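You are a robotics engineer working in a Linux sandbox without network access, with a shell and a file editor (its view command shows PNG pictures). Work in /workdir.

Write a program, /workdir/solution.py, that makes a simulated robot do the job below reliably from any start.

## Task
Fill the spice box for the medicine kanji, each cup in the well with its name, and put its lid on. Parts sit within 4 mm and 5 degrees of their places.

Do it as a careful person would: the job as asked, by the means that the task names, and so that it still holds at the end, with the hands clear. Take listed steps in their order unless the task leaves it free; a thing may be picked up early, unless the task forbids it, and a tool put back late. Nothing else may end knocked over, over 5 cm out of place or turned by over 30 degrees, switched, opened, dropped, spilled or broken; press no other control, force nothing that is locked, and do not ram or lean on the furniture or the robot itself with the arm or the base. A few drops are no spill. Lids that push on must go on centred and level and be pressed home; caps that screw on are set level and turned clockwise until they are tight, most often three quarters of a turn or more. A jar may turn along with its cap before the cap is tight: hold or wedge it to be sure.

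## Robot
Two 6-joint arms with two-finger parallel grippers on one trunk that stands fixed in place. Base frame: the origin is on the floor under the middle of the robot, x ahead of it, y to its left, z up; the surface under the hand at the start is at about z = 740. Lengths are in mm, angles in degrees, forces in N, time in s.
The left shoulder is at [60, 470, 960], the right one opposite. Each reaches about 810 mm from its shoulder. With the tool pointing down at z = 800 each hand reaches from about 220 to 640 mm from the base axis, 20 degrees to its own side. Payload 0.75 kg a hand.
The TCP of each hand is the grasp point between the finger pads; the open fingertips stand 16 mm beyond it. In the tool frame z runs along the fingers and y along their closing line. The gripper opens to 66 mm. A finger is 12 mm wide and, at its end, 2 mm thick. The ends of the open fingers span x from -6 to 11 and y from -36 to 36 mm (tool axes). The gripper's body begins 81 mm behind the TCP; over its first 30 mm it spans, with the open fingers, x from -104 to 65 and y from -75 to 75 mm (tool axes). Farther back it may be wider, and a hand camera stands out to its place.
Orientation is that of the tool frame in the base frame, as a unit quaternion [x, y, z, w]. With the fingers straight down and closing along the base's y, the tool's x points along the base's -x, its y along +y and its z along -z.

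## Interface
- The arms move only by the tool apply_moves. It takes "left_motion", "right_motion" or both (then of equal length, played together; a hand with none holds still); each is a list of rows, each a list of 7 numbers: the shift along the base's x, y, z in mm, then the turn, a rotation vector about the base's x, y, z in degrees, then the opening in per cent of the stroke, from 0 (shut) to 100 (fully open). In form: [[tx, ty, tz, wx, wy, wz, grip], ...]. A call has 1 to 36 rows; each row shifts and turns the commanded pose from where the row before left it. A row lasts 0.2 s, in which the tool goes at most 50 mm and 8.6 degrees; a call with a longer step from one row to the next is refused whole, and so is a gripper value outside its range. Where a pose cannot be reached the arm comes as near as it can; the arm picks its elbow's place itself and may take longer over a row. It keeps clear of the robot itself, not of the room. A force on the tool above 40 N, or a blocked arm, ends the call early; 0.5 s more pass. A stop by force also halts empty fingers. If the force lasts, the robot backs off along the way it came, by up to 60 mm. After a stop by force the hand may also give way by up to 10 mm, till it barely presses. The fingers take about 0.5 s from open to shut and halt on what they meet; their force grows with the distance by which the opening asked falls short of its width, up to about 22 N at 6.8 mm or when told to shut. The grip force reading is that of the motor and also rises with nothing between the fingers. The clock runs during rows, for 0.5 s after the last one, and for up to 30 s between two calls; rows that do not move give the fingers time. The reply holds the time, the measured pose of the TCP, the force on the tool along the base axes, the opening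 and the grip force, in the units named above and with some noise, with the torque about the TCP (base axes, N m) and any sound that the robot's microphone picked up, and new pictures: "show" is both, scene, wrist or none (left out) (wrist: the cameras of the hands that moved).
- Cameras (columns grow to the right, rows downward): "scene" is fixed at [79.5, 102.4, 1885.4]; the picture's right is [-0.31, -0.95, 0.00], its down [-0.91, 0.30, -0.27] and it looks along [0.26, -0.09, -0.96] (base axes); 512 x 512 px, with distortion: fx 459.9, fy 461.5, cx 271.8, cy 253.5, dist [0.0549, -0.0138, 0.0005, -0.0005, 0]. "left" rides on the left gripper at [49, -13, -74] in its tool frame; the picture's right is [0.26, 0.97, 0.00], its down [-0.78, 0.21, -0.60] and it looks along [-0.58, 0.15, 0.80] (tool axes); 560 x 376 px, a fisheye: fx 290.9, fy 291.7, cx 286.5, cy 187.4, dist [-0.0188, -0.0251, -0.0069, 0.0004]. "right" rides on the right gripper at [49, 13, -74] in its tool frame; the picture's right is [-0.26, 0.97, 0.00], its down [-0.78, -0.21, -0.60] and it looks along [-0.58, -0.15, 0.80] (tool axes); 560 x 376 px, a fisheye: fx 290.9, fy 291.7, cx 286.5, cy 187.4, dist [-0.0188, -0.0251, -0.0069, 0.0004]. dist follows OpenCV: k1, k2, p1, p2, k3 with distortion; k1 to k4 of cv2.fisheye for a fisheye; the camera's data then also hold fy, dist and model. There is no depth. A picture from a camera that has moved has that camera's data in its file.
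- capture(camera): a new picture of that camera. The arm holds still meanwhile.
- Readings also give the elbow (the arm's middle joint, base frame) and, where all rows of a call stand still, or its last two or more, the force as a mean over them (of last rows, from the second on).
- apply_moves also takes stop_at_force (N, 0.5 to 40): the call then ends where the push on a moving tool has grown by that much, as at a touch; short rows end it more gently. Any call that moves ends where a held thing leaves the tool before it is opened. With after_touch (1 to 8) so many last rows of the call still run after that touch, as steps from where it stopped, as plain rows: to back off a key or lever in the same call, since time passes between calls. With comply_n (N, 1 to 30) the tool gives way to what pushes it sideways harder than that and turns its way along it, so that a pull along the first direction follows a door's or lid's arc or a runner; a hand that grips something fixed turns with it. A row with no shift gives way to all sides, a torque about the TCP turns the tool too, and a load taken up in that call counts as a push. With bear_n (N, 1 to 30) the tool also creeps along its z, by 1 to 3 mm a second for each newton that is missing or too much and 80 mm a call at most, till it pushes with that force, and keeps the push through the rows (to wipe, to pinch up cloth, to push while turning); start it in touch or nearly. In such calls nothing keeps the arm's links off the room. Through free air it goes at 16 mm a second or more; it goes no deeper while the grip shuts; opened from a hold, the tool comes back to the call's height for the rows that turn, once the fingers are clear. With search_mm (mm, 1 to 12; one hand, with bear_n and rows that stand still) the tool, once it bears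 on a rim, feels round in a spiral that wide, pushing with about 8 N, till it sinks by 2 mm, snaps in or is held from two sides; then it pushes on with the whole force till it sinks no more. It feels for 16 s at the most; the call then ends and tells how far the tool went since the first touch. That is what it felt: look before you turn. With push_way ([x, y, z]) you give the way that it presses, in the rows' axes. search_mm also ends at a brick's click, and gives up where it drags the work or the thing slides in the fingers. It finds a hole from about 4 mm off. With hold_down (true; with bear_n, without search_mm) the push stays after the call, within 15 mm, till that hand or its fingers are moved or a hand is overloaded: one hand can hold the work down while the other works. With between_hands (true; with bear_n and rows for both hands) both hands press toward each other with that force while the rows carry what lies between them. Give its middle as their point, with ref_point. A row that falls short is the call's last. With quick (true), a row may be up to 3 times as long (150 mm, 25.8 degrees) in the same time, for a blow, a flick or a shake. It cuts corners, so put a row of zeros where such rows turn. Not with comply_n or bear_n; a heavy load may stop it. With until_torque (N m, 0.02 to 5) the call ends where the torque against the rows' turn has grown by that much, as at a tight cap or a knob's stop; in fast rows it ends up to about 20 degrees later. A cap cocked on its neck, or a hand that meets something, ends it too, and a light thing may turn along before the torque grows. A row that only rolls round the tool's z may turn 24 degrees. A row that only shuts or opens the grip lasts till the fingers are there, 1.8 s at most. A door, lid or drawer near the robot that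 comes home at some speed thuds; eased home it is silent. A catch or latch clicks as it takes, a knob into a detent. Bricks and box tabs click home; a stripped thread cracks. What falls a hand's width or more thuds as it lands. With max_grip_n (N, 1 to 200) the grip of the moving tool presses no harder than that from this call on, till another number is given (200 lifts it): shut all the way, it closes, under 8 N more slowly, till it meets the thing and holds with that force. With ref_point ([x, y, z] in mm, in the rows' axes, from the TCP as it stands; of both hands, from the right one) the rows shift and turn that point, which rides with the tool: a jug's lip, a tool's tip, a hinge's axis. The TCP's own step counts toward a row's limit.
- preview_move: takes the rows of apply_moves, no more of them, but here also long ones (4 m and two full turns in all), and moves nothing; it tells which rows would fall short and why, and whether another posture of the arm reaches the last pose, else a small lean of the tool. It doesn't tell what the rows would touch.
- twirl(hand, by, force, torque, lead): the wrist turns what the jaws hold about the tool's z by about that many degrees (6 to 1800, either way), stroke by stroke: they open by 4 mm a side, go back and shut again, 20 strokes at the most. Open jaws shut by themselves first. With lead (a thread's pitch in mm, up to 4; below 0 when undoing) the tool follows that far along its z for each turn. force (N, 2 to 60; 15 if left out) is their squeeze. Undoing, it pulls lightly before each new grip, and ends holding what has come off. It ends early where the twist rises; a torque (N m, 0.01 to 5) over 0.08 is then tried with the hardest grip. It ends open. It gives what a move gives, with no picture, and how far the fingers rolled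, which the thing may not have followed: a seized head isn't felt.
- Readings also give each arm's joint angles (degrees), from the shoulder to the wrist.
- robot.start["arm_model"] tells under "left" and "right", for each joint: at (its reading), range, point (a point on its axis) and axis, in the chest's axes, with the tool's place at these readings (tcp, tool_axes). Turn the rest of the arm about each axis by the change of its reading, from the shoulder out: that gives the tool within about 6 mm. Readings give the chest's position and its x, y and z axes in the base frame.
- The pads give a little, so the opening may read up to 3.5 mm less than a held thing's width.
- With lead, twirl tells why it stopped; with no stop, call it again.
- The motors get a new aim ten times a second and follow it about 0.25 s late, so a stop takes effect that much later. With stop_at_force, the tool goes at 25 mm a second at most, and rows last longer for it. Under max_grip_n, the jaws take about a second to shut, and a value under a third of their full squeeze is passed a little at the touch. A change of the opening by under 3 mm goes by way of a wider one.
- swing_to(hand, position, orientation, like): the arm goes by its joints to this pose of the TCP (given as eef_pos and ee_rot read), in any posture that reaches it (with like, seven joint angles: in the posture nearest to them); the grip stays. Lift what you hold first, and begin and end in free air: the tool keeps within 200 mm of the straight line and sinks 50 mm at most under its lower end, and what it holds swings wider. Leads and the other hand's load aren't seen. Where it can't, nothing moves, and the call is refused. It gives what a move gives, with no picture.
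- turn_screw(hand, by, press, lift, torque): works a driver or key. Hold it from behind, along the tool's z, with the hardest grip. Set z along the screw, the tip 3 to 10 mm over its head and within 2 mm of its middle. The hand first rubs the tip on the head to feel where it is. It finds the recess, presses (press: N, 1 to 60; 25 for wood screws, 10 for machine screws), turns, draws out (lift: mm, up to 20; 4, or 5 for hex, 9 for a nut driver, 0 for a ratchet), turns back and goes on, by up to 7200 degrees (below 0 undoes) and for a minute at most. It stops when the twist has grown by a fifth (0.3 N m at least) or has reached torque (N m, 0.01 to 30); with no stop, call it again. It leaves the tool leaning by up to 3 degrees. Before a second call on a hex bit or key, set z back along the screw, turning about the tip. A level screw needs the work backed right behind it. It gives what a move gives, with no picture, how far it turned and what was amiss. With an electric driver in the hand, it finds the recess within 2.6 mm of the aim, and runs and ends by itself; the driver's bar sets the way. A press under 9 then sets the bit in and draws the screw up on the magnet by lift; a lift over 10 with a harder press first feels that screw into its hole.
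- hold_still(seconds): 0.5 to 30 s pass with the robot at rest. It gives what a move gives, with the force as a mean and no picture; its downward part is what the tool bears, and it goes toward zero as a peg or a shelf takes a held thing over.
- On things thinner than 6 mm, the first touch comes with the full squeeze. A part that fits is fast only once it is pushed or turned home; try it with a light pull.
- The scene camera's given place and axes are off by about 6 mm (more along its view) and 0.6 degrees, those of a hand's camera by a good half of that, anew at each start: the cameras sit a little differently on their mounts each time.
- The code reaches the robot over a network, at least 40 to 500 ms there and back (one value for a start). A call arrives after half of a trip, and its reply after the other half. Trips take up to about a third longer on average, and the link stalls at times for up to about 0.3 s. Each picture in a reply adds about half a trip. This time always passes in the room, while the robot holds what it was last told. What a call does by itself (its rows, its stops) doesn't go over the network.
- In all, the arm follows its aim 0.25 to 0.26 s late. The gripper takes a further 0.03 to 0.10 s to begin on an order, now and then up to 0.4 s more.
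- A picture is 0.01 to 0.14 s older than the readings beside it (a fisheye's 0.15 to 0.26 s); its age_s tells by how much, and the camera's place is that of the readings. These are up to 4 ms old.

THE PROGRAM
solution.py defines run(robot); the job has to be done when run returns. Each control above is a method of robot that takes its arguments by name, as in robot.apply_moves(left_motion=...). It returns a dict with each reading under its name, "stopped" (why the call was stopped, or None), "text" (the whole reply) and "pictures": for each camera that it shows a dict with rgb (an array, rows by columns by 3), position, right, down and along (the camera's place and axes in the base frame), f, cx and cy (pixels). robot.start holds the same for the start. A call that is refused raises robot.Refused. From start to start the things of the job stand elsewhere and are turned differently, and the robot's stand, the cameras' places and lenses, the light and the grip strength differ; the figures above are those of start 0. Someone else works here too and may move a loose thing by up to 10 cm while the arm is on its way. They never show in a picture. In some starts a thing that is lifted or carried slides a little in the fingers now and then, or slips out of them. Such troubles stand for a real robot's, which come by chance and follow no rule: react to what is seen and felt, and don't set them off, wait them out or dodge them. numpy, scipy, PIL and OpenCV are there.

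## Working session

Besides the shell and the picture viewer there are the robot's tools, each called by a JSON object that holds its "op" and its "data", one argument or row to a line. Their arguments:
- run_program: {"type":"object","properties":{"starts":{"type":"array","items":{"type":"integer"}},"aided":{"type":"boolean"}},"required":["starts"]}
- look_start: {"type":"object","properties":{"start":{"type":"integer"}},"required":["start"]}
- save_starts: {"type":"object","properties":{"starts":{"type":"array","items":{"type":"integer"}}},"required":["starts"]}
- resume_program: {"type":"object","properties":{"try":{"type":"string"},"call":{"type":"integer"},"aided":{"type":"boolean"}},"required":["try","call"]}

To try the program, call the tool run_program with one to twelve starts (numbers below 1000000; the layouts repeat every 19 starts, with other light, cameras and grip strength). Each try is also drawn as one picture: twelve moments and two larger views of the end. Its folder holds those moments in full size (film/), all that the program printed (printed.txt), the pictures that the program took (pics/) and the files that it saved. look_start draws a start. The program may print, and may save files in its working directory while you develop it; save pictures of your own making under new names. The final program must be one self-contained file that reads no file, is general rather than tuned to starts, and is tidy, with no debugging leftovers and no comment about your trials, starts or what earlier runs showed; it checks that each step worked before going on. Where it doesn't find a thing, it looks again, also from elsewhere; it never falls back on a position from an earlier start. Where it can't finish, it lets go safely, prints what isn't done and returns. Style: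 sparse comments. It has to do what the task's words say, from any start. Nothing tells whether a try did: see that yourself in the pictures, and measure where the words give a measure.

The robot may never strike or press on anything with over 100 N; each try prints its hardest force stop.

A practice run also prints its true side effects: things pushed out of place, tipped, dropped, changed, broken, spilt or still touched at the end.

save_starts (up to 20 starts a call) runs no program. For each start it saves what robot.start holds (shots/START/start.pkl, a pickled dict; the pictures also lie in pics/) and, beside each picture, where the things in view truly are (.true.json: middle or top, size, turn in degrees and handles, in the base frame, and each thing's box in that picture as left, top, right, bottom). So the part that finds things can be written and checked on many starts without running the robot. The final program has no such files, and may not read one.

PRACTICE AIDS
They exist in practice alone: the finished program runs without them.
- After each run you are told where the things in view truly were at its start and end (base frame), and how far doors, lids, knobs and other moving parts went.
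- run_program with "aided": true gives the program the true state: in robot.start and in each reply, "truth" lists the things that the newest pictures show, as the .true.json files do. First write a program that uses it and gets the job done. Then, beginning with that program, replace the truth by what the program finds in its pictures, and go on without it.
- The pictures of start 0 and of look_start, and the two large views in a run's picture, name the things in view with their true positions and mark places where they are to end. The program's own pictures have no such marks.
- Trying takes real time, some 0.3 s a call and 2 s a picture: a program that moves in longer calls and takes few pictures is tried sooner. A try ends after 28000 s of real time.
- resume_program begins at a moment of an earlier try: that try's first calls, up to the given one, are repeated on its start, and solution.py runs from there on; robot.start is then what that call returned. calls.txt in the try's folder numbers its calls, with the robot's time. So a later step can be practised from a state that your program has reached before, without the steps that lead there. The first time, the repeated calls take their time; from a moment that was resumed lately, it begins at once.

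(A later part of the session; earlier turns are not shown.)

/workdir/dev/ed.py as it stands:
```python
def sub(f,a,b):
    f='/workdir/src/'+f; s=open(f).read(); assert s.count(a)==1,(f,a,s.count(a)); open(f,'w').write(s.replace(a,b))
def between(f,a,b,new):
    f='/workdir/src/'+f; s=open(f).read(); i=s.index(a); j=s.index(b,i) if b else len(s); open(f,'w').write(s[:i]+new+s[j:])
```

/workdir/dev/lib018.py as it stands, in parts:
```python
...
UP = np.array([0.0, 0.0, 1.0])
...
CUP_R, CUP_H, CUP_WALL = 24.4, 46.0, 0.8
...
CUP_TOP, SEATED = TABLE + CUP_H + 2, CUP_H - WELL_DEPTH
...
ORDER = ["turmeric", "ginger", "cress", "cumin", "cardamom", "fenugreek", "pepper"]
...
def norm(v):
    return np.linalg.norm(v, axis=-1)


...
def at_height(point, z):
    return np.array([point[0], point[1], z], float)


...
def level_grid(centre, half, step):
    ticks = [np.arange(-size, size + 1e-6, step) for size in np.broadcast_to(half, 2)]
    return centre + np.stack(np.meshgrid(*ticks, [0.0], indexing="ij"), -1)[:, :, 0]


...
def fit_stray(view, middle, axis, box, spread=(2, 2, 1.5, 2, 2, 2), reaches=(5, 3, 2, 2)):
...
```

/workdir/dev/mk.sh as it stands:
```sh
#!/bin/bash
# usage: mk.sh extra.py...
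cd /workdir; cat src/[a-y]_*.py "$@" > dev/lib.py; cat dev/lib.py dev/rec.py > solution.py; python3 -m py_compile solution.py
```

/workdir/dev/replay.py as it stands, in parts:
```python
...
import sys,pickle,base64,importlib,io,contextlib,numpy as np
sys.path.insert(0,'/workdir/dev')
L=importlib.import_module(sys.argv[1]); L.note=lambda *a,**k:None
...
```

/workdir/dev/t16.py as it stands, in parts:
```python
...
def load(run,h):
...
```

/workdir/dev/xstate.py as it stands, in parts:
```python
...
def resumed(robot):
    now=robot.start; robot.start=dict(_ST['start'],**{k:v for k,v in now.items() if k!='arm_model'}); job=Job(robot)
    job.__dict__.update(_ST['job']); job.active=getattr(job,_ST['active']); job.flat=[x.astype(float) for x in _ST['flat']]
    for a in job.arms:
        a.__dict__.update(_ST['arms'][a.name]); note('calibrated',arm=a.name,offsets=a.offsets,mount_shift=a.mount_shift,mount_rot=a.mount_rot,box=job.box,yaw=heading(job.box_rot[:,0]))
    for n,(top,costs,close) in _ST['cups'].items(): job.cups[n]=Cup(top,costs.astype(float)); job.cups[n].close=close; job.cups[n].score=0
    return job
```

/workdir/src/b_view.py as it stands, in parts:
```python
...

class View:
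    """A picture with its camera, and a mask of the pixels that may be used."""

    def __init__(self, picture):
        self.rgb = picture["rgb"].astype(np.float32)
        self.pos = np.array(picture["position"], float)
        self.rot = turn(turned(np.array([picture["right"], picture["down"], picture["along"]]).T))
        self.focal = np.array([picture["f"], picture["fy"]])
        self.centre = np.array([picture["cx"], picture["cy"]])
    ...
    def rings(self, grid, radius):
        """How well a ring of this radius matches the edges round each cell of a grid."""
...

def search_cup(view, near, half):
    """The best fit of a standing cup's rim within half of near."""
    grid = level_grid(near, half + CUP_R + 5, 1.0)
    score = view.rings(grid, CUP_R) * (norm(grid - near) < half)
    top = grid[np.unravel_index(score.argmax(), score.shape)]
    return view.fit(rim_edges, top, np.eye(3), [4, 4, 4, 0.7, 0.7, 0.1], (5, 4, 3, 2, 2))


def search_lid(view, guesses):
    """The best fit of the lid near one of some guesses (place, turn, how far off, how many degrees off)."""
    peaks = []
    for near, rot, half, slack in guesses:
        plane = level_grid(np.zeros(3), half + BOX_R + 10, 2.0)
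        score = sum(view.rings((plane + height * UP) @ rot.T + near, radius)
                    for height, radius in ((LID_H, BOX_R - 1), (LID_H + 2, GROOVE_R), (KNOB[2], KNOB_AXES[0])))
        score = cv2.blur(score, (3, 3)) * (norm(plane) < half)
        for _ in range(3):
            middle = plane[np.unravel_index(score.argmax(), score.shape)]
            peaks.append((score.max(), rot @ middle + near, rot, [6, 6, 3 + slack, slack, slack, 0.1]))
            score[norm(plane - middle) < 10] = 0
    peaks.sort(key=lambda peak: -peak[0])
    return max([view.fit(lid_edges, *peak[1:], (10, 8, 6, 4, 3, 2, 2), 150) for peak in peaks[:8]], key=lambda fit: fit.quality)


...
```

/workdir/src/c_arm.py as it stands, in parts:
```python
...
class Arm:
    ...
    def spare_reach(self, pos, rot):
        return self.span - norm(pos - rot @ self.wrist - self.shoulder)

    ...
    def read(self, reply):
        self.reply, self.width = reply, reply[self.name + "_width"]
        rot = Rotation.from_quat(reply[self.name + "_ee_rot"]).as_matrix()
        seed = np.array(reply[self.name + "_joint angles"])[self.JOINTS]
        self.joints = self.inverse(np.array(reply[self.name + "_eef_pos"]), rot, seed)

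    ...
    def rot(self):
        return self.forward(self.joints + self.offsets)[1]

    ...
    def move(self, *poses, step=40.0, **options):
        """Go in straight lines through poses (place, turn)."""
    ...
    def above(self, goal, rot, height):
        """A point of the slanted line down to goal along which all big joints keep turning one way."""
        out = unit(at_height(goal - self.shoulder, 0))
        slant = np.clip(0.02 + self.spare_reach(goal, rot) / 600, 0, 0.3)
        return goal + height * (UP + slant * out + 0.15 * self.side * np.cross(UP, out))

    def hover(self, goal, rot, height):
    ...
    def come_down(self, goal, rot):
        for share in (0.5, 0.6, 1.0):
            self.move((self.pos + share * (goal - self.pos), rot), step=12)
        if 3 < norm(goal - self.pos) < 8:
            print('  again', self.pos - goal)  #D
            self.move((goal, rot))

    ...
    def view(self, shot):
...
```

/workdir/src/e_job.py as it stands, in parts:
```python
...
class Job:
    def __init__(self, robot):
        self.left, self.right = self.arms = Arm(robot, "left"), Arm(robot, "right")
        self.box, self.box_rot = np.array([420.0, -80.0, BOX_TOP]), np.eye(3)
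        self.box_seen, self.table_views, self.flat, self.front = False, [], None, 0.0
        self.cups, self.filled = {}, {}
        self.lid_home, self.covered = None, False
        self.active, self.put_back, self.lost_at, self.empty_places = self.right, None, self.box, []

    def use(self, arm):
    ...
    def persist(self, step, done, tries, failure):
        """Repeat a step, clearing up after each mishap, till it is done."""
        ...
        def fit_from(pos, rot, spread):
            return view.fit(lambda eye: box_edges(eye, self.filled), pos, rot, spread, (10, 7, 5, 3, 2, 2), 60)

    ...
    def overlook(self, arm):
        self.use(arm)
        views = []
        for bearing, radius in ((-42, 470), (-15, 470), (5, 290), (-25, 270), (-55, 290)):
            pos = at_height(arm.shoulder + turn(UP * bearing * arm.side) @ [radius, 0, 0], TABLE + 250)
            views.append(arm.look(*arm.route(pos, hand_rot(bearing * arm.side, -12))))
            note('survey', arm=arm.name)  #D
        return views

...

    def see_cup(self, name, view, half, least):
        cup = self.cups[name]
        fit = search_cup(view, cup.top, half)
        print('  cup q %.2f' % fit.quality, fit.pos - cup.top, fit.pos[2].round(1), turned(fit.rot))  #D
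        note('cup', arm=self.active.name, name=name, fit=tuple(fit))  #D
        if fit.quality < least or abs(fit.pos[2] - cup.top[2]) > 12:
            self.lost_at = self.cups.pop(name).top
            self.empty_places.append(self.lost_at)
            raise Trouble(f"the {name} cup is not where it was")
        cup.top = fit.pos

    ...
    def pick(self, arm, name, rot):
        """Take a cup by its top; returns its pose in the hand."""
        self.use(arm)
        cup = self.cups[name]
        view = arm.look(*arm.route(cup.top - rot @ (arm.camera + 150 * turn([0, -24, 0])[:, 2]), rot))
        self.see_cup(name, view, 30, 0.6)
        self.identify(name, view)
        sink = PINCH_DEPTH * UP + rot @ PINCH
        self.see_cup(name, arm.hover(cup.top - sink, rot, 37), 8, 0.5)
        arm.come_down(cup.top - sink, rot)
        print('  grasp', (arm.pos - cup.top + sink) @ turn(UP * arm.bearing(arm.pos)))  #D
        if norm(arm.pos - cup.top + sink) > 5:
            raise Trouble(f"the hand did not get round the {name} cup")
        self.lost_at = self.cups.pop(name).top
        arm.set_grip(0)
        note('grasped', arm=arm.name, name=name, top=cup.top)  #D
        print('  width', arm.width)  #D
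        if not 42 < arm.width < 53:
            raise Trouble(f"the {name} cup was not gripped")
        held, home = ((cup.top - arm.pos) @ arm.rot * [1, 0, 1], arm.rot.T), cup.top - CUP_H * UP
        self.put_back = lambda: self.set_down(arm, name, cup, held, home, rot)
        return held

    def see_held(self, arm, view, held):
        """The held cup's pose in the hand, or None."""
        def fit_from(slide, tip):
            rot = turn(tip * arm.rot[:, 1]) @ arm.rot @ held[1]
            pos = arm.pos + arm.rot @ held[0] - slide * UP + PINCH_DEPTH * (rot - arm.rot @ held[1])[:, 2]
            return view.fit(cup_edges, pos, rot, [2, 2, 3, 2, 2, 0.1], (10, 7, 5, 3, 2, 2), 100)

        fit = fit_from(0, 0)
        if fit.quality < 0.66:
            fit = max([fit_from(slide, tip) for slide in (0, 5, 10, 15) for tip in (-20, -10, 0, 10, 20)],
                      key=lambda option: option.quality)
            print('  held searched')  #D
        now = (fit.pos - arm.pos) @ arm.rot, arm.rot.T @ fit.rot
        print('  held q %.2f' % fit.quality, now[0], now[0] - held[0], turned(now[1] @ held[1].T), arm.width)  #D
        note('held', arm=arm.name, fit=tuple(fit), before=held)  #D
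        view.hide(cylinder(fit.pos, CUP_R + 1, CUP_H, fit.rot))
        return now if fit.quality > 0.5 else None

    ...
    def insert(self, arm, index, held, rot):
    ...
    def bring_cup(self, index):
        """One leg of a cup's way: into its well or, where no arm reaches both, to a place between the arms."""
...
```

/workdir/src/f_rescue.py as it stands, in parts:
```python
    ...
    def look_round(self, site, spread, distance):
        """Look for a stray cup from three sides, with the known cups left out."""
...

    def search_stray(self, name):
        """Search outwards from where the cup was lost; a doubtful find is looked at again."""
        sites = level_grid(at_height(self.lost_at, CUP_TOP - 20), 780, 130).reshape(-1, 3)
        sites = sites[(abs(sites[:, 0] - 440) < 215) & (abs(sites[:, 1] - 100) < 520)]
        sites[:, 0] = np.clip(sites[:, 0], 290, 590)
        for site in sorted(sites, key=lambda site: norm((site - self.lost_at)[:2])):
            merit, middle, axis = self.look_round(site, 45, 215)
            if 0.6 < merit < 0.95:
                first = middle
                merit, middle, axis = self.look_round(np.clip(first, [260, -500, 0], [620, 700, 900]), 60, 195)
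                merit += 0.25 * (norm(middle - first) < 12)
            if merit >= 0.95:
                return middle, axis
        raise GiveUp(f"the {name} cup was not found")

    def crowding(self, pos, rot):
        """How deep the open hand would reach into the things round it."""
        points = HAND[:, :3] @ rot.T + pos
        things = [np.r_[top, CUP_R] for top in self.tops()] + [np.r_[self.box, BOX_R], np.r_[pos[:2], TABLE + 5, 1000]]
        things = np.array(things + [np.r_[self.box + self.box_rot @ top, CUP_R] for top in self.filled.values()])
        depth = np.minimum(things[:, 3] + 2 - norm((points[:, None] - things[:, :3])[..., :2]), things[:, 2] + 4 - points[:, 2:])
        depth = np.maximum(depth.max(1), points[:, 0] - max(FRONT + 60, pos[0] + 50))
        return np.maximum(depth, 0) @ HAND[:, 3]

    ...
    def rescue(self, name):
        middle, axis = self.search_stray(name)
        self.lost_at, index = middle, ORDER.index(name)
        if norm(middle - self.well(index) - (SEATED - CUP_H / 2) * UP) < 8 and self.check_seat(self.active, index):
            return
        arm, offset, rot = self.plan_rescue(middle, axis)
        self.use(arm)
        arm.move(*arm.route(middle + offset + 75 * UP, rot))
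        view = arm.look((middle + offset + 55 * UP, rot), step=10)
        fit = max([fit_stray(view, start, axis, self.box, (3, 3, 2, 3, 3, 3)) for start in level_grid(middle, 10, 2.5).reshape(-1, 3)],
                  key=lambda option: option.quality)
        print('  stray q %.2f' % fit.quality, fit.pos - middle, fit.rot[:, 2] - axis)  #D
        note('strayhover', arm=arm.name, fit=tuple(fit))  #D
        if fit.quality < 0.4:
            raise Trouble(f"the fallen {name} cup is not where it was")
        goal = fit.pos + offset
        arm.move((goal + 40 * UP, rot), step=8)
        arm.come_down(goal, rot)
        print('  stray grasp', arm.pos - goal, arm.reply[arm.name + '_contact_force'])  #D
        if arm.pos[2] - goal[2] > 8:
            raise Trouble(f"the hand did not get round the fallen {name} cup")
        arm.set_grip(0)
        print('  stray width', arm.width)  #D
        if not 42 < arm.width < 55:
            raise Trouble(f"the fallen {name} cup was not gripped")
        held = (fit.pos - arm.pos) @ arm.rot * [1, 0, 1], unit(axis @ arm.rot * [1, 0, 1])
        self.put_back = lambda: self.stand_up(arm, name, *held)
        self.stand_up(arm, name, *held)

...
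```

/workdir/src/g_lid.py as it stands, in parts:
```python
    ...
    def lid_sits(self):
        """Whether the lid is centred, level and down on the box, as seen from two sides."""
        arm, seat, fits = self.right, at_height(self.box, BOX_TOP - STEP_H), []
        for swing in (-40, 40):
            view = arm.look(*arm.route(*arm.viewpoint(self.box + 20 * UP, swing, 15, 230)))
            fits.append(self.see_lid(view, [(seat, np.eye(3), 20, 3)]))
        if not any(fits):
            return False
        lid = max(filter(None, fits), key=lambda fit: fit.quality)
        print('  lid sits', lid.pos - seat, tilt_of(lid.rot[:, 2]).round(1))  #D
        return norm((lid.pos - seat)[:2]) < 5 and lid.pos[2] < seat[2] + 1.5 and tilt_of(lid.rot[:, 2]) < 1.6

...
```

View /workdir/v/a.png

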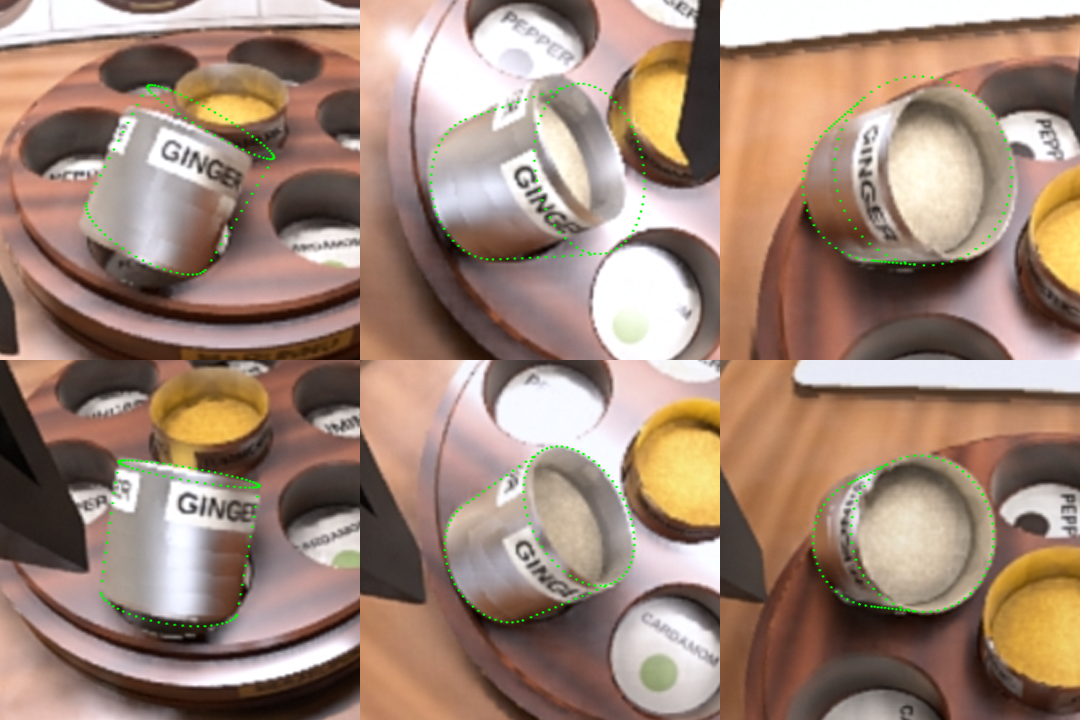

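```bash
cd /workdir; cat > dev/u36.py <<'E'
import pickle,glob,numpy as np
F=[]
for d in sorted(glob.glob('runs/01[378]_*')):
    log,notes=pickle.load(open(d+'/log.pkl','rb')); f=[]
    for i,t,k in notes:
        if t in('grasped','entry'):
            j=i-(t=='grasped')
            for n in range(j-2,j+1): f.append(log[n][2][k['arm']+'_contact_force'][2])
    print(d,len(f),np.round(np.percentile(f,[5,50,95]),1),np.sort(f)[-3:])
E
python3 dev/u36.py; cat > /tmp/e.py <<'E'
import sys; sys.path.insert(0,'/workdir/dev')
from ed import *
between('b_view.py',"def search_cup","def search_lid",'''def search_cup(view, near, half):
    """The best fit of a standing cup within half of near."""
    fits = []
    for rise in (-5, 0, 4):
        grid = level_grid(near + rise * UP, half + CUP_R + 5, 1.0)
        score = view.rings(grid, CUP_R) * (norm((grid - near)[..., :2]) < half)
        for _ in range(2):
            top = grid[np.unravel_index(score.argmax(), score.shape)]
            score[norm(grid - top) < 4] = 0
            fits.append(view.fit(cup_edges, top, np.eye(3), [4, 4, 3, 0.7, 0.7, 0.1], (5, 4, 3, 2, 2), 80))
    whole = best_of(fits)
    rim = view.fit(rim_edges, whole.pos, np.eye(3), [2, 2, 1.5, 0.7, 0.7, 0.1], (3, 2, 2))
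    return rim._replace(quality=(rim.quality + whole.quality) / 2)


''')
sub('b_view.py','''class View:''','''def best_of(fits):
    return max(fits, key=lambda fit: fit.quality)


class View:''')
sub('b_view.py',"return max([view.fit(lid_edges, *peak[1:], (10, 8, 6, 4, 3, 2, 2), 150) for peak in peaks[:8]], key=lambda fit: fit.quality)","return best_of(view.fit(lid_edges, *peak[1:], (10, 8, 6, 4, 3, 2, 2), 150) for peak in peaks[:8])")
sub('e_job.py',"""            fit = max([fit_from(slide, tip) for slide in (0, 5, 10, 15) for tip in (-20, -10, 0, 10, 20)],
                      key=lambda option: option.quality)
""","""            fit = best_of(fit_from(slide, tip) for slide in (0, 5, 10, 15) for tip in (-20, -10, 0, 10, 20))
""")
sub('f_rescue.py',"""        fit = max([fit_stray(view, start, axis, self.box, (3, 3, 2, 3, 3, 3)) for start in level_grid(middle, 10, 2.5).reshape(-1, 3)],
                  key=lambda option: option.quality)
""","""        starts = level_grid(middle, 10, 2.5).reshape(-1, 3)
        fit = best_of(fit_stray(view, start, axis, self.box, (3, 3, 2, 3, 3, 3)) for start in starts)
""")
sub('g_lid.py',"lid = max(filter(None, fits), key=lambda fit: fit.quality)","lid = best_of(filter(None, fits))")
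sub('e_job.py',"def see_cup(self, name, view, half, least):","def see_cup(self, name, view, half):")
sub('e_job.py',"if fit.quality < least or abs","if fit.quality < 0.6 or abs")
sub('e_job.py',"self.see_cup(name, view, 30, 0.6)","self.see_cup(name, view, 32)")
sub('e_job.py',"rot, 37), 8, 0.5)","rot, 37), 12)")
sub('e_job.py',"((-42, 470), (-15, 470), (5, 290), (-25, 270), (-55, 290))","((-45, 470), (-28, 490), (-12, 490), (4, 460), (5, 290), (-25, 270), (-55, 290))")
sub('c_arm.py',"""        slant = np.clip(0.02 + self.spare_reach(goal, rot) / 600, 0, 0.3)
        return goal + height * (UP + slant * out + 0.15 * self.side * np.cross(UP, out))
""","""        slant = out * np.clip(0.02 + self.spare_reach(goal, rot) / 600, 0, 0.3) + 0.15 * self.side * np.cross(UP, out)
        sideways = slant @ rot[:, 1]
        return goal + height * (UP + slant + (np.clip(sideways, -0.14, 0.14) - sideways) * rot[:, 1])
""")
sub('c_arm.py',"""        for share in (0.5, 0.6, 1.0):
            self.move((self.pos + share * (goal - self.pos), rot), step=12)
""","""        \"\"\"Close in on goal step by step; stop where the hand meets something.\"\"\"
        for share in (0.5, 0.6, 1.0):
            self.move((self.pos + share * (goal - self.pos), rot), step=12)
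            if self.reply[self.name + "_contact_force"][2] > 11:
                print('  met', self.pos - goal, self.reply[self.name + "_contact_force"])  #D
                return
""")
between('f_rescue.py',"    def search_stray","    def crowding",'''    def search_stray(self, name):
        """Search outwards from where the cup was lost; a doubtful find is looked at again."""
        def within_sight(point):
            return np.clip(point, [270, -500, CUP_TOP - 20], [620, 700, CUP_TOP + 20])

        sites = level_grid(np.array([445.0, 100.0 - 65 * self.vain_searches, 0]), (135, 540), 135).reshape(-1, 3)
        sites = sorted([self.lost_at, *sites], key=lambda site: norm((site - self.lost_at)[:2]))
        for site in sites:
            merit, middle, axis = self.look_round(within_sight(at_height(site, 0)), 45, 215)
            if 0.57 < merit < 0.95:
                first = middle
                merit, middle, axis = self.look_round(within_sight(first), 60, 195)
                merit += 0.27 if norm(middle - first) < 20 else 0.13
            if merit >= 0.95:
                return middle, axis
        self.vain_searches, self.empty_places = self.vain_searches + 1, []
        raise (Trouble if self.vain_searches < 2 else GiveUp)(f"the {name} cup was not found")

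''')
sub('e_job.py',"""        self.active, self.put_back, self.lost_at, self.empty_places = self.right, None, self.box, []
""","""        self.active, self.put_back = self.right, None
        self.lost_at, self.empty_places, self.vain_searches = self.box, [], 0
""")
E
python3 /tmp/e.py; cat > dev/x8.py <<'E'
_full=run
def run(robot):
    global Job
    job=resumed(robot); real=Job; np.set_printoptions(precision=1, suppress=True, linewidth=200)
    try:
        for index, name in enumerate(ORDER):
            if index in job.filled: continue
            job.persist(lambda: job.bring_cup(index), lambda: index in job.filled, 12, f"the {name} cup is not in its well")
            if index>=UPTO: break
        else: job.persist(job.cover, lambda: job.covered, 8, "lid")
        print('done\n')
    except GiveUp as reason: print('Stopped',reason)
UPTO=1
E
bash dev/mk.sh dev/xstate.py dev/x8.py
```

```text
runs/013_start13 27 [-1.4  2.1  2.9] [2.8 3.  3.5]
runs/013_start3 30 [-1.   1.9  3.2] [3.1 3.3 3.4]
runs/013_start7 27 [1.  2.2 3.7] [3.1 4.  4.9]
runs/013_start8 27 [0.9 2.  2.8] [2.6 2.9 3. ]
runs/017_start17 51 [-2.8  1.8  2.7] [2.7 2.7 3.1]
runs/017_start18 54 [-2.1  1.5  2.6] [2.7 3.2 3.8]
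runs/017_start19 60 [-0.8  1.9  2.6] [2.8 3.1 3.3]
runs/017_start20 48 [-2.   1.6  2.8] [2.8 2.8 3. ]
runs/017_start21 54 [-2.   1.7  2.7] [2.8 2.8 2.9]
runs/017_start22 54 [0.3 1.8 2.6] [2.8 2.8 3.2]
runs/018_start24 51 [0.5 1.8 3. ] [3.  3.1 3.1]
runs/018_start25 48 [-2.   1.8  3.1] [3.1 3.2 3.3]
runs/018_start26 57 [0.9 1.9 3. ] [3.2 3.2 3.4]
runs/018_start28 12 [-0.2  2.   3.1] [2.6 3.1 3.1]
runs/018_start29 57 [0.2 2.  2.7] [2.9 3.  3.1]
runs/018_start30 54 [-1.3  1.6  2.8] [2.9 3.  3.2]
runs/018_start31 42 [0.5 2.  2.8] [2.8 2.9 3. ]
runs/018_start36 24 [-2.4  1.8  2.7] [2.7 2.7 3.4]
```

{"op": "resume_program", "data": {
  "try": "018_start28",
  "call": 70,
  "aided": true
}}

```text
start 28: the program ran to its end; ended at 271 s after 53 calls; force stops 0; side effects: none; picture: runs/019_start28/film.png
truly, at the start (base frame, mm): spice box middle [424.0, -101.0, 760.0], turned -87.0 degrees; turmeric cup middle [403.0, 122.0, 767.0], turned -102.0 degrees; cumin cup middle [406.0, 443.0, 763.0], turned -102.0 degrees; cress cup middle [482.0, 200.0, 767.0], turned -79.0 degrees; ginger cup middle [300.0, 286.0, 767.0], turned -41.0 degrees; pepper cup middle [449.0, 280.0, 767.0], turned 61.0 degrees; fenugreek cup middle [599.0, 182.0, 763.0], turned -49.0 degrees; cardamom cup middle [505.0, 384.0, 763.0], turned 96.0 degrees; spice box lid middle [430.0, -420.0, 775.0], turned -110.0 degrees; mustard cup middle [312.0, 200.0, 767.0], turned -93.0 degrees; chilli cup middle [397.0, 200.0, 767.0], turned -100.0 degrees; cream tray middle [397.0, 200.0, 745.0], turned -90.0 degrees; paste cup middle [697.0, 215.0, 776.0], turned -90.0 degrees
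truly, at the end (base frame, mm): spice box middle [423.0, -102.0, 760.0], turned -86.0 degrees; turmeric cup middle [425.0, 106.0, 767.0], turned -103.0 degrees; cumin cup middle [406.0, 443.0, 763.0], turned -102.0 degrees; cress cup middle [482.0, 200.0, 767.0], turned -79.0 degrees; ginger cup middle [479.0, -65.0, 776.0], turned 73.0 degrees; pepper cup middle [449.0, 280.0, 767.0], turned 61.0 degrees; fenugreek cup middle [599.0, 182.0, 763.0], turned -49.0 degrees; cardamom cup middle [505.0, 384.0, 763.0], turned 96.0 degrees; spice box lid middle [430.0, -420.0, 775.0], turned -110.0 degrees; leaflet middle [690.0, -86.0, 873.0], turned -88.0 degrees; mustard cup middle [312.0, 200.0, 767.0], turned -93.0 degrees; chilli cup middle [397.0, 200.0, 767.0], turned -100.0 degrees; cream tray middle [397.0, 200.0, 745.0], turned -90.0 degrees; paste cup middle [697.0, 215.0, 776.0], turned -90.0 degrees
done
```

```bash
cd /workdir; cut -c1-260 runs/019_start28/out.txt; head -c 600 runs/019_start28/calls.txt
```

```text
ginger
cups {'cress': ([479.0, 200.0], 0.85), 'cumin': ([400.0, 444.0], 0.62), 'cardamom': ([501.0, 385.0], 0.87), 'fenugreek': ([595.0, 184.0], 0.76), 'pepper': ([446.0, 280.0], 0.89), 'chilli': ([395.0, 200.0], 0.92), 'mustard': ([310.0, 198.0], 0.83)} 8
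cups {'cress': ([479.0, 200.0], 0.85), 'cumin': ([400.0, 444.0], 0.62), 'cardamom': ([501.0, 385.0], 0.87), 'fenugreek': ([594.0, 183.0], 0.74), 'pepper': ([446.0, 280.0], 0.89), 'chilli': ([395.0, 200.0], 0.92), 'mustard': ([310.0, 198.0], 0.83)} 8
  stray [336.9 -55.8] 0.73 [363.  -78.1 798.1] 38 -57
  stray [363.  -78.1] 1.06 [364.4 -73.3 789.8] 42 -40
  rescue plan 2.3 right [ -6.2   0.  -16.1] -92.0 15.0 0.0
  stray q 0.84 [-1.1 -0.8  0.2] [-0.  0.  0.]
  stray grasp [-0.3 -1.1 -1.1] [0.1, 0.7, 2.0]
  stray width 47.4
  stand up -3.8 [289.  15. 740.] 27.0 70.0 0.0 0.0
  stood [0.6 0.9 0.8] [-0.7, 0.1, 6.6]
ginger
  plan right 12
  cup q 0.86 [ 2.8 -0.9  0.1] 786.1 [ 0.1 -0.3 -0. ]
  close 6.8 [ 6.8 77.9]
  cup q 0.90 [-0.7  0.3 -0.9] 785.2 [ 0.3 -0.3  0. ]
  grasp [-1.  -0.3 -0.8]
  width 47.5
  held q 0.80 [-1.9  0.  -5.6] [0.2 0.  1.8] [ 0.3 -1.4 -0.1] 47.5
  box q 0.75 [-1.1 -1.  -1.3] [-0.2 -0.2  0.4] [0.3 0.3 0.6]
  held q 0.79 [-2.1 -0.4 -5.3] [-0.2 -0.4  0.2] [-0.3 -0.1  0.1] 47.5
  box q 0.76 [-0.1 -0.3  1.1] [-0.4 -0.1  0.1] [0.2 0.3 0.5]
  entry [ 0.1 -0.1  1.6] [ 0.  -0.1 -0.1]
  depth [-0.   0.9 -8.8] [0.4, -0.5, 1.1]
  bottom 19.8 [ -0.5   0.7 -19.9] [0.0, 1.5, 1.6]
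  box q 0.69 [ 0.5 -0.7 -1. ] [-0.1  0.1  0.1] [0.2 0.2 0.5]
  seated q 0.98 [-1.8 -0.3  0.1] [ 0.1 -0.2  0. ]
done

1 1.9 s apply_moves
2 4.4 s apply_moves
3 7.1 s apply_moves
4 9.0 s apply_moves
5 11.1 s apply_moves
6 13.3 s apply_moves
7 15.1 s apply_moves
8 19.3 s apply_moves
9 22.3 s apply_moves
10 25.9 s apply_moves
11 27.9 s apply_moves
12 30.1 s apply_moves
13 32.2 s apply_moves
14 34.2 s apply_moves
15 39.9 s apply_moves
16 42.1 s apply_moves
17 44.5 s apply_moves
18 46.7 s apply_moves
19 48.7 s apply_moves
20 53.0 s apply_moves
21 54.1 s apply_moves
22 55.6 s apply_moves
23 56.9 s apply_moves
24 58.2 s apply_moves
25 59.6 s apply_moves
26 60.7 s apply_moves
27 62.2 s apply_moves
28 64.0 s apply_mov
```

View /workdir/runs/019_start28/film.png

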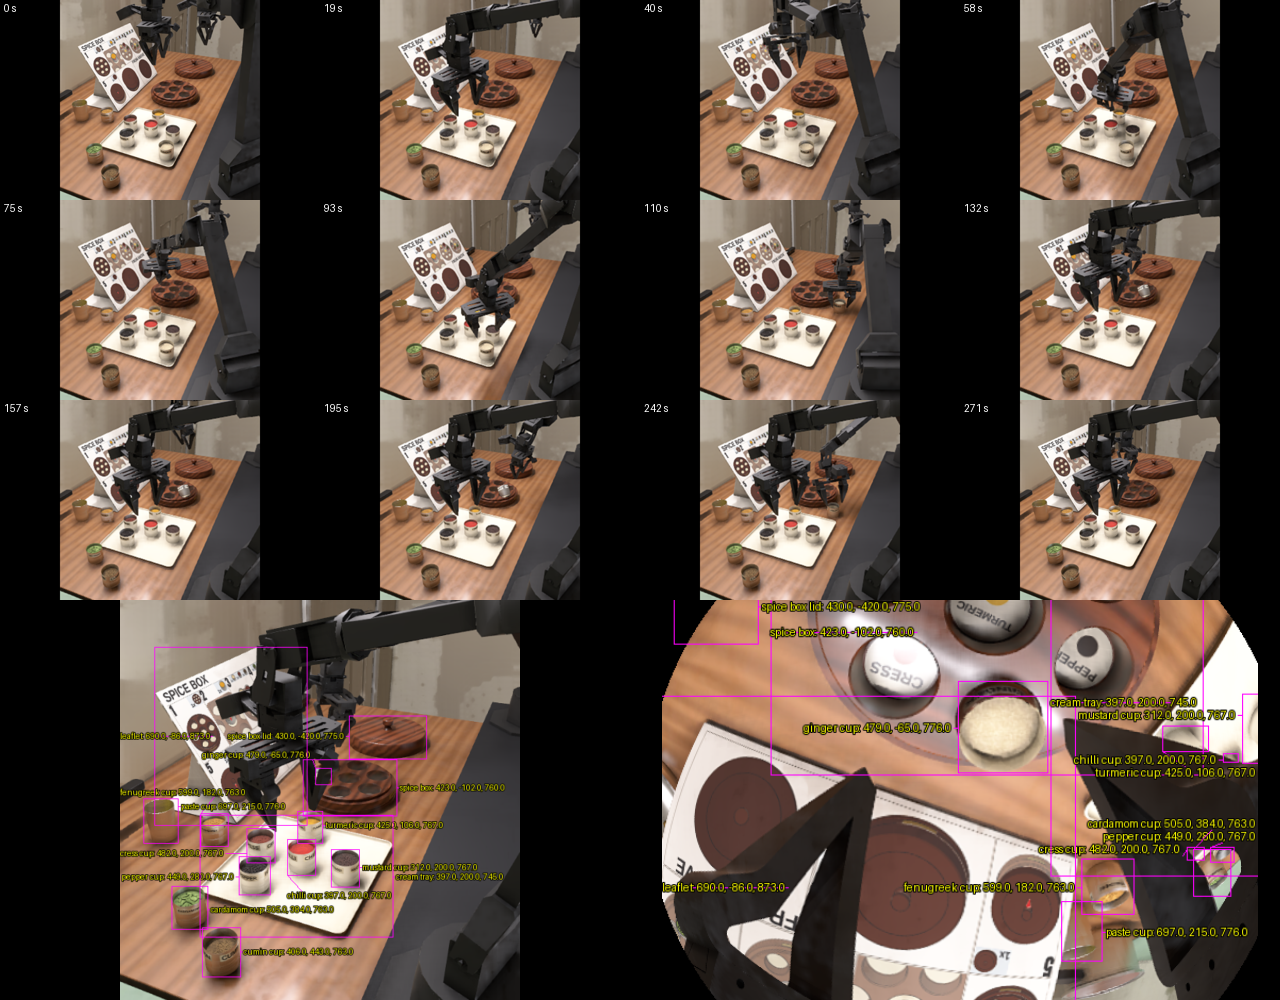

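```bash
cd /workdir; sed -i 's/_contact_force"\]\[2\] > 11:/_contact_force"][2] > 7:/' src/c_arm.py; cat > dev/rec.py <<'E'


class _Rec:
    def __init__(s, robot):
        s._r = robot; s.start = robot.start; s.Refused = robot.Refused; s.log = [('start', {}, robot.start)]
    def __getattr__(s, n):
        f = getattr(s._r, n)
        def g(**k):
            r = f(**k); s.log.append((n, k, r)); return r
        return g
_run = run
_NOTES = []
def note(tag, **k):
    import copy
    _NOTES.append((len(_REC.log) - 1, tag, copy.deepcopy(k)))
def run(robot):
    import pickle, sys, traceback
    global _REC
    _REC = _Rec(robot); out = sys.stdout; sys.stdout = open('out.txt', 'w')
    try: _run(_REC)
    except Exception: traceback.print_exc(file=out); traceback.print_exc(file=sys.stdout)
    finally:
        sys.stdout.close(); sys.stdout = out
        pickle.dump((_REC.log, _NOTES), open('log.pkl', 'wb'))
        print(open('out.txt').read().strip().split('\n')[-1][:60])
E
cat > dev/sum.sh <<'E'
#!/bin/bash
cd /workdir; for f in runs/$1_*/out.txt; do echo "$(dirname $f | cut -d_ -f2): $(grep -v '^ \|^cal\|^box\|^cups\|^[a-z]*$' $f | cut -c1-70 | tr '\n' '|') again $(grep -c '  again' $f) met $(grep -c '  met' $f) wig $(grep -c '  wiggled' $f) stray $(grep -c '  stray \[' $f)"; done
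E
bash dev/mk.sh; cp dev/lib.py dev/lib020.py
```

```text
(no output)
```

{"op": "run_program", "data": {
  "starts": [55,47,23,27,32,33,34,35,37,38,40,41],
  "aided": true
}}

```text
start 55: the simulator could not run this start; take another

start 47: the simulator could not run this start; take another

start 23: the simulator could not run this start; take another

start 27: the simulator could not run this start; take another

start 32: the simulator could not run this start; take another

start 33: the simulator could not run this start; take another

start 34: the simulator could not run this start; take another

start 35: the simulator could not run this start; take another

start 37: the simulator could not run this start; take another

start 38: the simulator could not run this start; take another

start 40: the simulator could not run this start; take another

start 41: the simulator could not run this start; take another
```

```bash
cd /workdir; df -h /workdir | tail -1; free -m | head -2; ls runs | tail -5; python3 -c "import ast;ast.parse(open('solution.py').read());print('parses')"; wc solution.py
```

```text
/dev/vda        252G  4.9G   77G   6% /
               total        used        free      shared  buff/cache   available
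Mem:            3987         346        3550          13         313        3640
020_start35
020_start37
020_start41
020_start47
020_start55
parses
 1497  9686 76910 solution.py
```

{"op": "run_program", "data": {
  "starts": [55],
  "aided": true
}}

```text
start 55: the program ran to its end; ended at 392 s after 224 calls; force stops 0; side effects: none; picture: runs/021_start55/film.png
truly, at the start (base frame, mm): spice box middle [478.0, -12.0, 760.0], turned -91.0 degrees; turmeric cup middle [447.0, 165.0, 767.0], turned -93.0 degrees; cumin cup middle [667.0, 215.0, 763.0], turned 66.0 degrees; cress cup middle [550.0, 243.0, 767.0], turned -166.0 degrees; ginger cup middle [364.0, 466.0, 763.0], turned -176.0 degrees; pepper cup middle [614.0, 415.0, 763.0], turned 168.0 degrees; fenugreek cup middle [532.0, 165.0, 767.0], turned -100.0 degrees; cardamom cup middle [506.0, 325.0, 767.0], turned 16.0 degrees; spice box lid middle [406.0, -275.0, 775.0], turned -99.0 degrees; chilli cup middle [447.0, 250.0, 767.0], turned -100.0 degrees; mustard cup middle [362.0, 250.0, 767.0], turned -93.0 degrees; cream tray middle [447.0, 250.0, 745.0], turned -90.0 degrees; paste cup middle [747.0, 265.0, 776.0], turned -90.0 degrees
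truly, at the end (base frame, mm): spice box middle [478.0, -11.0, 760.0], turned -91.0 degrees; turmeric cup middle [478.0, -12.0, 776.0], turned -104.0 degrees; cress cup middle [538.0, -47.0, 776.0], turned 138.0 degrees; ginger cup middle [538.0, 21.0, 776.0], turned 151.0 degrees; pepper cup middle [479.0, 57.0, 776.0], turned 138.0 degrees; fenugreek cup middle [420.0, 24.0, 776.0], turned -119.0 degrees; cardamom cup middle [418.0, -44.0, 776.0], turned -7.0 degrees; spice box lid middle [480.0, -11.0, 806.0], turned -82.0 degrees; mustard cup middle [362.0, 250.0, 767.0], turned -93.0 degrees; chilli cup middle [447.0, 250.0, 767.0], turned -100.0 degrees; cream tray middle [447.0, 250.0, 745.0], turned -90.0 degrees
The box is filled and its lid is on.
```

```bash
cd /workdir; for d in runs/020_*; do echo $d $(ls $d | tr '\n' ' '); done; bash dev/sum.sh 021
```

```text
runs/020_start23 out.txt pics printed.txt solution.py
runs/020_start27 out.txt pics printed.txt solution.py
runs/020_start32 out.txt pics printed.txt solution.py
runs/020_start33 out.txt pics printed.txt solution.py
runs/020_start35 out.txt pics printed.txt solution.py
runs/020_start37 out.txt pics printed.txt solution.py
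runs/020_start41 out.txt pics printed.txt solution.py
runs/020_start47 out.txt pics printed.txt solution.py
runs/020_start55 out.txt pics printed.txt solution.py
start55: the ginger cup is not where it was|The box is filled and its lid is on.| again 0 met 0 wig 0 stray 0
```

{"op": "run_program", "data": {
  "starts": [47,23,27,32,33,34],
  "aided": true
}}

```text
start 47: the program ran to its end; ended at 420 s after 242 calls; force stops 0; side effects: none; picture: runs/022_start47/film.png
truly, at the start (base frame, mm): spice box middle [424.0, -101.0, 760.0], turned -87.0 degrees; turmeric cup middle [403.0, 122.0, 767.0], turned -102.0 degrees; cumin cup middle [406.0, 443.0, 763.0], turned -102.0 degrees; cress cup middle [482.0, 200.0, 767.0], turned -79.0 degrees; ginger cup middle [300.0, 286.0, 767.0], turned -41.0 degrees; pepper cup middle [449.0, 280.0, 767.0], turned 61.0 degrees; fenugreek cup middle [599.0, 183.0, 763.0], turned -49.0 degrees; cardamom cup middle [505.0, 384.0, 763.0], turned 96.0 degrees; spice box lid middle [430.0, -420.0, 775.0], turned -110.0 degrees; chilli cup middle [397.0, 200.0, 767.0], turned -100.0 degrees; mustard cup middle [312.0, 200.0, 767.0], turned -93.0 degrees; cream tray middle [397.0, 200.0, 745.0], turned -90.0 degrees; leaflet middle [690.0, -85.0, 873.0], turned -88.0 degrees; paste cup middle [697.0, 215.0, 776.0], turned -90.0 degrees
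truly, at the end (base frame, mm): spice box middle [423.0, -100.0, 760.0], turned -87.0 degrees; turmeric cup middle [424.0, -100.0, 776.0], turned -71.0 degrees; cumin cup middle [427.0, -169.0, 776.0], turned 179.0 degrees; cress cup middle [485.0, -132.0, 776.0], turned -142.0 degrees; ginger cup middle [480.0, -64.0, 776.0], turned -91.0 degrees; pepper cup middle [419.0, -32.0, 776.0], turned 58.0 degrees; fenugreek cup middle [363.0, -70.0, 776.0], turned -86.0 degrees; spice box lid middle [423.0, -102.0, 806.0], turned -72.0 degrees; mustard cup middle [312.0, 200.0, 767.0], turned -93.0 degrees; chilli cup middle [397.0, 200.0, 767.0], turned -100.0 degrees; cream tray middle [397.0, 200.0, 745.0], turned -90.0 degrees
The box is filled and its lid is on.

start 23: the program ran to its end; ended at 446 s after 223 calls; force stops 0; side effects: none; picture: runs/022_start23/film.png
truly, at the start (base frame, mm): spice box middle [393.0, -64.0, 760.0], turned -80.0 degrees; turmeric cup middle [394.0, 150.0, 767.0], turned -90.0 degrees; cumin cup middle [382.0, 443.0, 763.0], turned -59.0 degrees; cress cup middle [390.0, 317.0, 767.0], turned -53.0 degrees; ginger cup middle [290.0, 474.0, 763.0], turned -107.0 degrees; pepper cup middle [292.0, 310.0, 767.0], turned 134.0 degrees; fenugreek cup middle [609.0, 336.0, 763.0], turned 131.0 degrees; cardamom cup middle [631.0, 472.0, 763.0], turned -159.0 degrees; spice box lid middle [420.0, -378.0, 775.0], turned 107.0 degrees; chilli cup middle [390.0, 235.0, 767.0], turned -97.0 degrees; mustard cup middle [305.0, 231.0, 767.0], turned -90.0 degrees; cream tray middle [390.0, 235.0, 745.0], turned -87.0 degrees; leaflet middle [682.0, -11.0, 873.0], turned -90.0 degrees; paste cup middle [697.0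, 265.0, 776.0], turned -90.0 degrees
truly, at the end (base frame, mm): spice box middle [393.0, -64.0, 760.0], turned -80.0 degrees; turmeric cup middle [392.0, -64.0, 776.0], turned -98.0 degrees; cumin cup middle [404.0, -131.0, 776.0], turned -106.0 degrees; cress cup middle [456.0, -87.0, 776.0], turned -114.0 degrees; ginger cup middle [444.0, -19.0, 776.0], turned 174.0 degrees; pepper cup middle [380.0, 3.0, 776.0], turned 68.0 degrees; fenugreek cup middle [328.0, -41.0, 776.0], turned 82.0 degrees; spice box lid middle [392.0, -64.0, 806.0], turned 144.0 degrees; mustard cup middle [305.0, 231.0, 767.0], turned -90.0 degrees; chilli cup middle [390.0, 235.0, 767.0], turned -97.0 degrees; cream tray middle [390.0, 235.0, 745.0], turned -87.0 degrees; paste cup middle [697.0, 265.0, 776.0], turned -90.0 degrees
The box is filled and its lid is on.

start 27: the program ran to its end; ended at 504 s after 271 calls; force stops 0; side effects: none; picture: runs/022_start27/film.png
truly, at the start (base frame, mm): spice box middle [431.0, -176.0, 760.0], turned 92.0 degrees; turmeric cup middle [397.0, 42.0, 767.0], turned -93.0 degrees; cumin cup middle [292.0, 212.0, 767.0], turned -9.0 degrees; cress cup middle [605.0, 151.0, 763.0], turned -67.0 degrees; ginger cup middle [298.0, 43.0, 767.0], turned 40.0 degrees; pepper cup middle [419.0, 296.0, 763.0], turned 160.0 degrees; fenugreek cup middle [486.0, 128.0, 767.0], turned -115.0 degrees; cardamom cup middle [363.0, 212.0, 767.0], turned -102.0 degrees; spice box lid middle [458.0, -516.0, 775.0], turned -108.0 degrees; chilli cup middle [397.0, 127.0, 767.0], turned -100.0 degrees; mustard cup middle [312.0, 127.0, 767.0], turned -93.0 degrees; cream tray middle [397.0, 127.0, 745.0], turned -90.0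 degrees; leaflet middle [677.0, -139.0, 873.0], turned -93.0 degrees; paste cup middle [697.0, 165.0, 776.0], turned -90.0 degrees
truly, at the end (base frame, mm): spice box middle [431.0, -176.0, 760.0], turned 92.0 degrees; turmeric cup middle [431.0, -175.0, 776.0], turned -114.0 degrees; cumin cup middle [430.0, -109.0, 776.0], turned -72.0 degrees; cress cup middle [370.0, -144.0, 776.0], turned -130.0 degrees; ginger cup middle [373.0, -212.0, 776.0], turned 15.0 degrees; pepper cup middle [419.0, 296.0, 763.0], turned 160.0 degrees; fenugreek cup middle [280.0, -80.0, 763.0], turned -145.0 degrees; cardamom cup middle [488.0, -140.0, 776.0], turned -164.0 degrees; spice box lid middle [458.0, -516.0, 775.0], turned -108.0 degrees; mustard cup middle [312.0, 127.0, 767.0], turned -93.0 degrees; chilli cup middle [397.0, 127.0, 767.0], turned -100.0 degrees; cream tray middle [397.0, 127.0, 745.0], turned -90.0 degrees
Stopped: the fenugreek cup is not in its well. Not in place:

start 32: the program ran to its end; ended at 474 s after 229 calls; force stops 0; side effects: none; picture: runs/022_start32/film.png
truly, at the start (base frame, mm): spice box middle [408.0, -140.0, 760.0], turned -107.0 degrees; turmeric cup middle [397.0, 65.0, 767.0], turned -93.0 degrees; cumin cup middle [354.0, 225.0, 767.0], turned 27.0 degrees; cress cup middle [454.0, 226.0, 767.0], turned 1.0 degrees; ginger cup middle [312.0, 65.0, 767.0], turned -86.0 degrees; pepper cup middle [303.0, 350.0, 763.0], turned -108.0 degrees; fenugreek cup middle [423.0, 357.0, 763.0], turned 179.0 degrees; cardamom cup middle [503.0, 75.0, 767.0], turned 60.0 degrees; spice box lid middle [447.0, -509.0, 775.0], turned -74.0 degrees; mustard cup middle [312.0, 150.0, 767.0], turned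 -93.0 degrees; chilli cup middle [397.0, 150.0, 767.0], turned -100.0 degrees; cream tray middle [397.0, 150.0, 745.0], turned -90.0 degrees
truly, at the end (base frame, mm): spice box middle [407.0, -140.0, 760.0], turned -107.0 degrees; turmeric cup middle [408.0, -140.0, 776.0], turned -108.0 degrees; cumin cup middle [387.0, -205.0, 776.0], turned -22.0 degrees; cress cup middle [453.0, -189.0, 776.0], turned -81.0 degrees; ginger cup middle [473.0, -125.0, 776.0], turned -111.0 degrees; pepper cup middle [427.0, -74.0, 776.0], turned -109.0 degrees; fenugreek cup middle [360.0, -89.0, 776.0], turned 176.0 degrees; cardamom cup middle [340.0, -154.0, 776.0], turned -20.0 degrees; spice box lid middle [407.0, -140.0, 806.0], turned -24.0 degrees; mustard cup middle [312.0, 150.0, 767.0], turned -93.0 degrees; chilli cup middle [397.0, 150.0, 767.0], turned -100.0 degrees; cream tray middle [397.0, 150.0, 745.0], turned -90.0 degrees
The box is filled and its lid is on.

start 33: the program ran to its end; ended at 425 s after 240 calls; force stops 0; side effects: none; picture: runs/022_start33/film.png
truly, at the start (base frame, mm): spice box middle [458.0, -61.0, 760.0], turned -72.0 degrees; turmeric cup middle [417.0, 158.0, 767.0], turned -176.0 degrees; cumin cup middle [349.0, 315.0, 767.0], turned -101.0 degrees; cress cup middle [310.0, 416.0, 763.0], turned -130.0 degrees; ginger cup middle [346.0, 145.0, 767.0], turned -87.0 degrees; pepper cup middle [638.0, 390.0, 763.0], turned -107.0 degrees; fenugreek cup middle [506.0, 130.0, 767.0], turned 76.0 degrees; cardamom cup middle [623.0, 243.0, 763.0], turned -22.0 degrees; spice box lid middle [455.0, -362.0, 775.0], turned -59.0 degrees; mustard cup middle [348.0, 230.0, 767.0], turned -94.0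 degrees; chilli cup middle [433.0, 229.0, 767.0], turned -101.0 degrees; cream tray middle [433.0, 229.0, 745.0], turned -91.0 degrees; leaflet middle [727.0, -32.0, 873.0], turned -92.0 degrees
truly, at the end (base frame, mm): spice box middle [457.0, -60.0, 760.0], turned -72.0 degrees; turmeric cup middle [458.0, -60.0, 776.0], turned 133.0 degrees; cumin cup middle [478.0, -125.0, 776.0], turned -171.0 degrees; cress cup middle [524.0, -74.0, 776.0], turned -158.0 degrees; ginger cup middle [503.0, -10.0, 776.0], turned -120.0 degrees; pepper cup middle [436.0, 6.0, 776.0], turned -170.0 degrees; fenugreek cup middle [390.0, -46.0, 776.0], turned 57.0 degrees; spice box lid middle [458.0, -59.0, 806.0], turned -29.0 degrees; mustard cup middle [348.0, 230.0, 767.0], turned -94.0 degrees; chilli cup middle [433.0, 229.0, 767.0], turned -101.0 degrees; cream tray middle [433.0, 229.0, 745.0], turned -91.0 degrees
The box is filled and its lid is on.

start 34: the program ran to its end; ended at 439 s after 259 calls; force stops 0; side effects: none; picture: runs/022_start34/film.png
truly, at the start (base frame, mm): spice box middle [415.0, -138.0, 760.0], turned 10.0 degrees; turmeric cup middle [467.0, 81.0, 767.0], turned 179.0 degrees; cumin cup middle [362.0, 235.0, 767.0], turned -100.0 degrees; cress cup middle [610.0, 218.0, 763.0], turned -61.0 degrees; ginger cup middle [362.0, 65.0, 767.0], turned -86.0 degrees; pepper cup middle [400.0, 391.0, 763.0], turned 93.0 degrees; fenugreek cup middle [541.0, 128.0, 767.0], turned 136.0 degrees; cardamom cup middle [563.0, 379.0, 763.0], turned -33.0 degrees; spice box lid middle [449.0, -409.0, 775.0], turned 84.0 degrees; mustard cup middle [362.0, 150.0, 767.0], turned -93.0 degrees; chilli cup middle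 [447.0, 150.0, 767.0], turned -100.0 degrees; cream tray middle [447.0, 150.0, 745.0], turned -90.0 degrees; paste cup middle [747.0, 165.0, 776.0], turned -90.0 degrees; leaflet middle [719.0, -119.0, 873.0], turned -86.0 degrees
truly, at the end (base frame, mm): spice box middle [415.0, -136.0, 760.0], turned 10.0 degrees; turmeric cup middle [415.0, -136.0, 776.0], turned 142.0 degrees; cumin cup middle [481.0, -124.0, 776.0], turned 169.0 degrees; cress cup middle [437.0, -71.0, 776.0], turned -86.0 degrees; pepper cup middle [348.0, -149.0, 776.0], turned 43.0 degrees; fenugreek cup middle [393.0, -200.0, 776.0], turned 87.0 degrees; cardamom cup middle [458.0, -188.0, 776.0], turned -71.0 degrees; spice box lid middle [415.0, -134.0, 806.0], turned 119.0 degrees; mustard cup middle [361.0, 150.0, 767.0], turned -93.0 degrees; chilli cup middle [446.0, 150.0, 767.0], turned -100.0 degrees; cream tray middle [446.0, 150.0, 745.0], turned -90.0 degrees
The box is filled and its lid is on.
```

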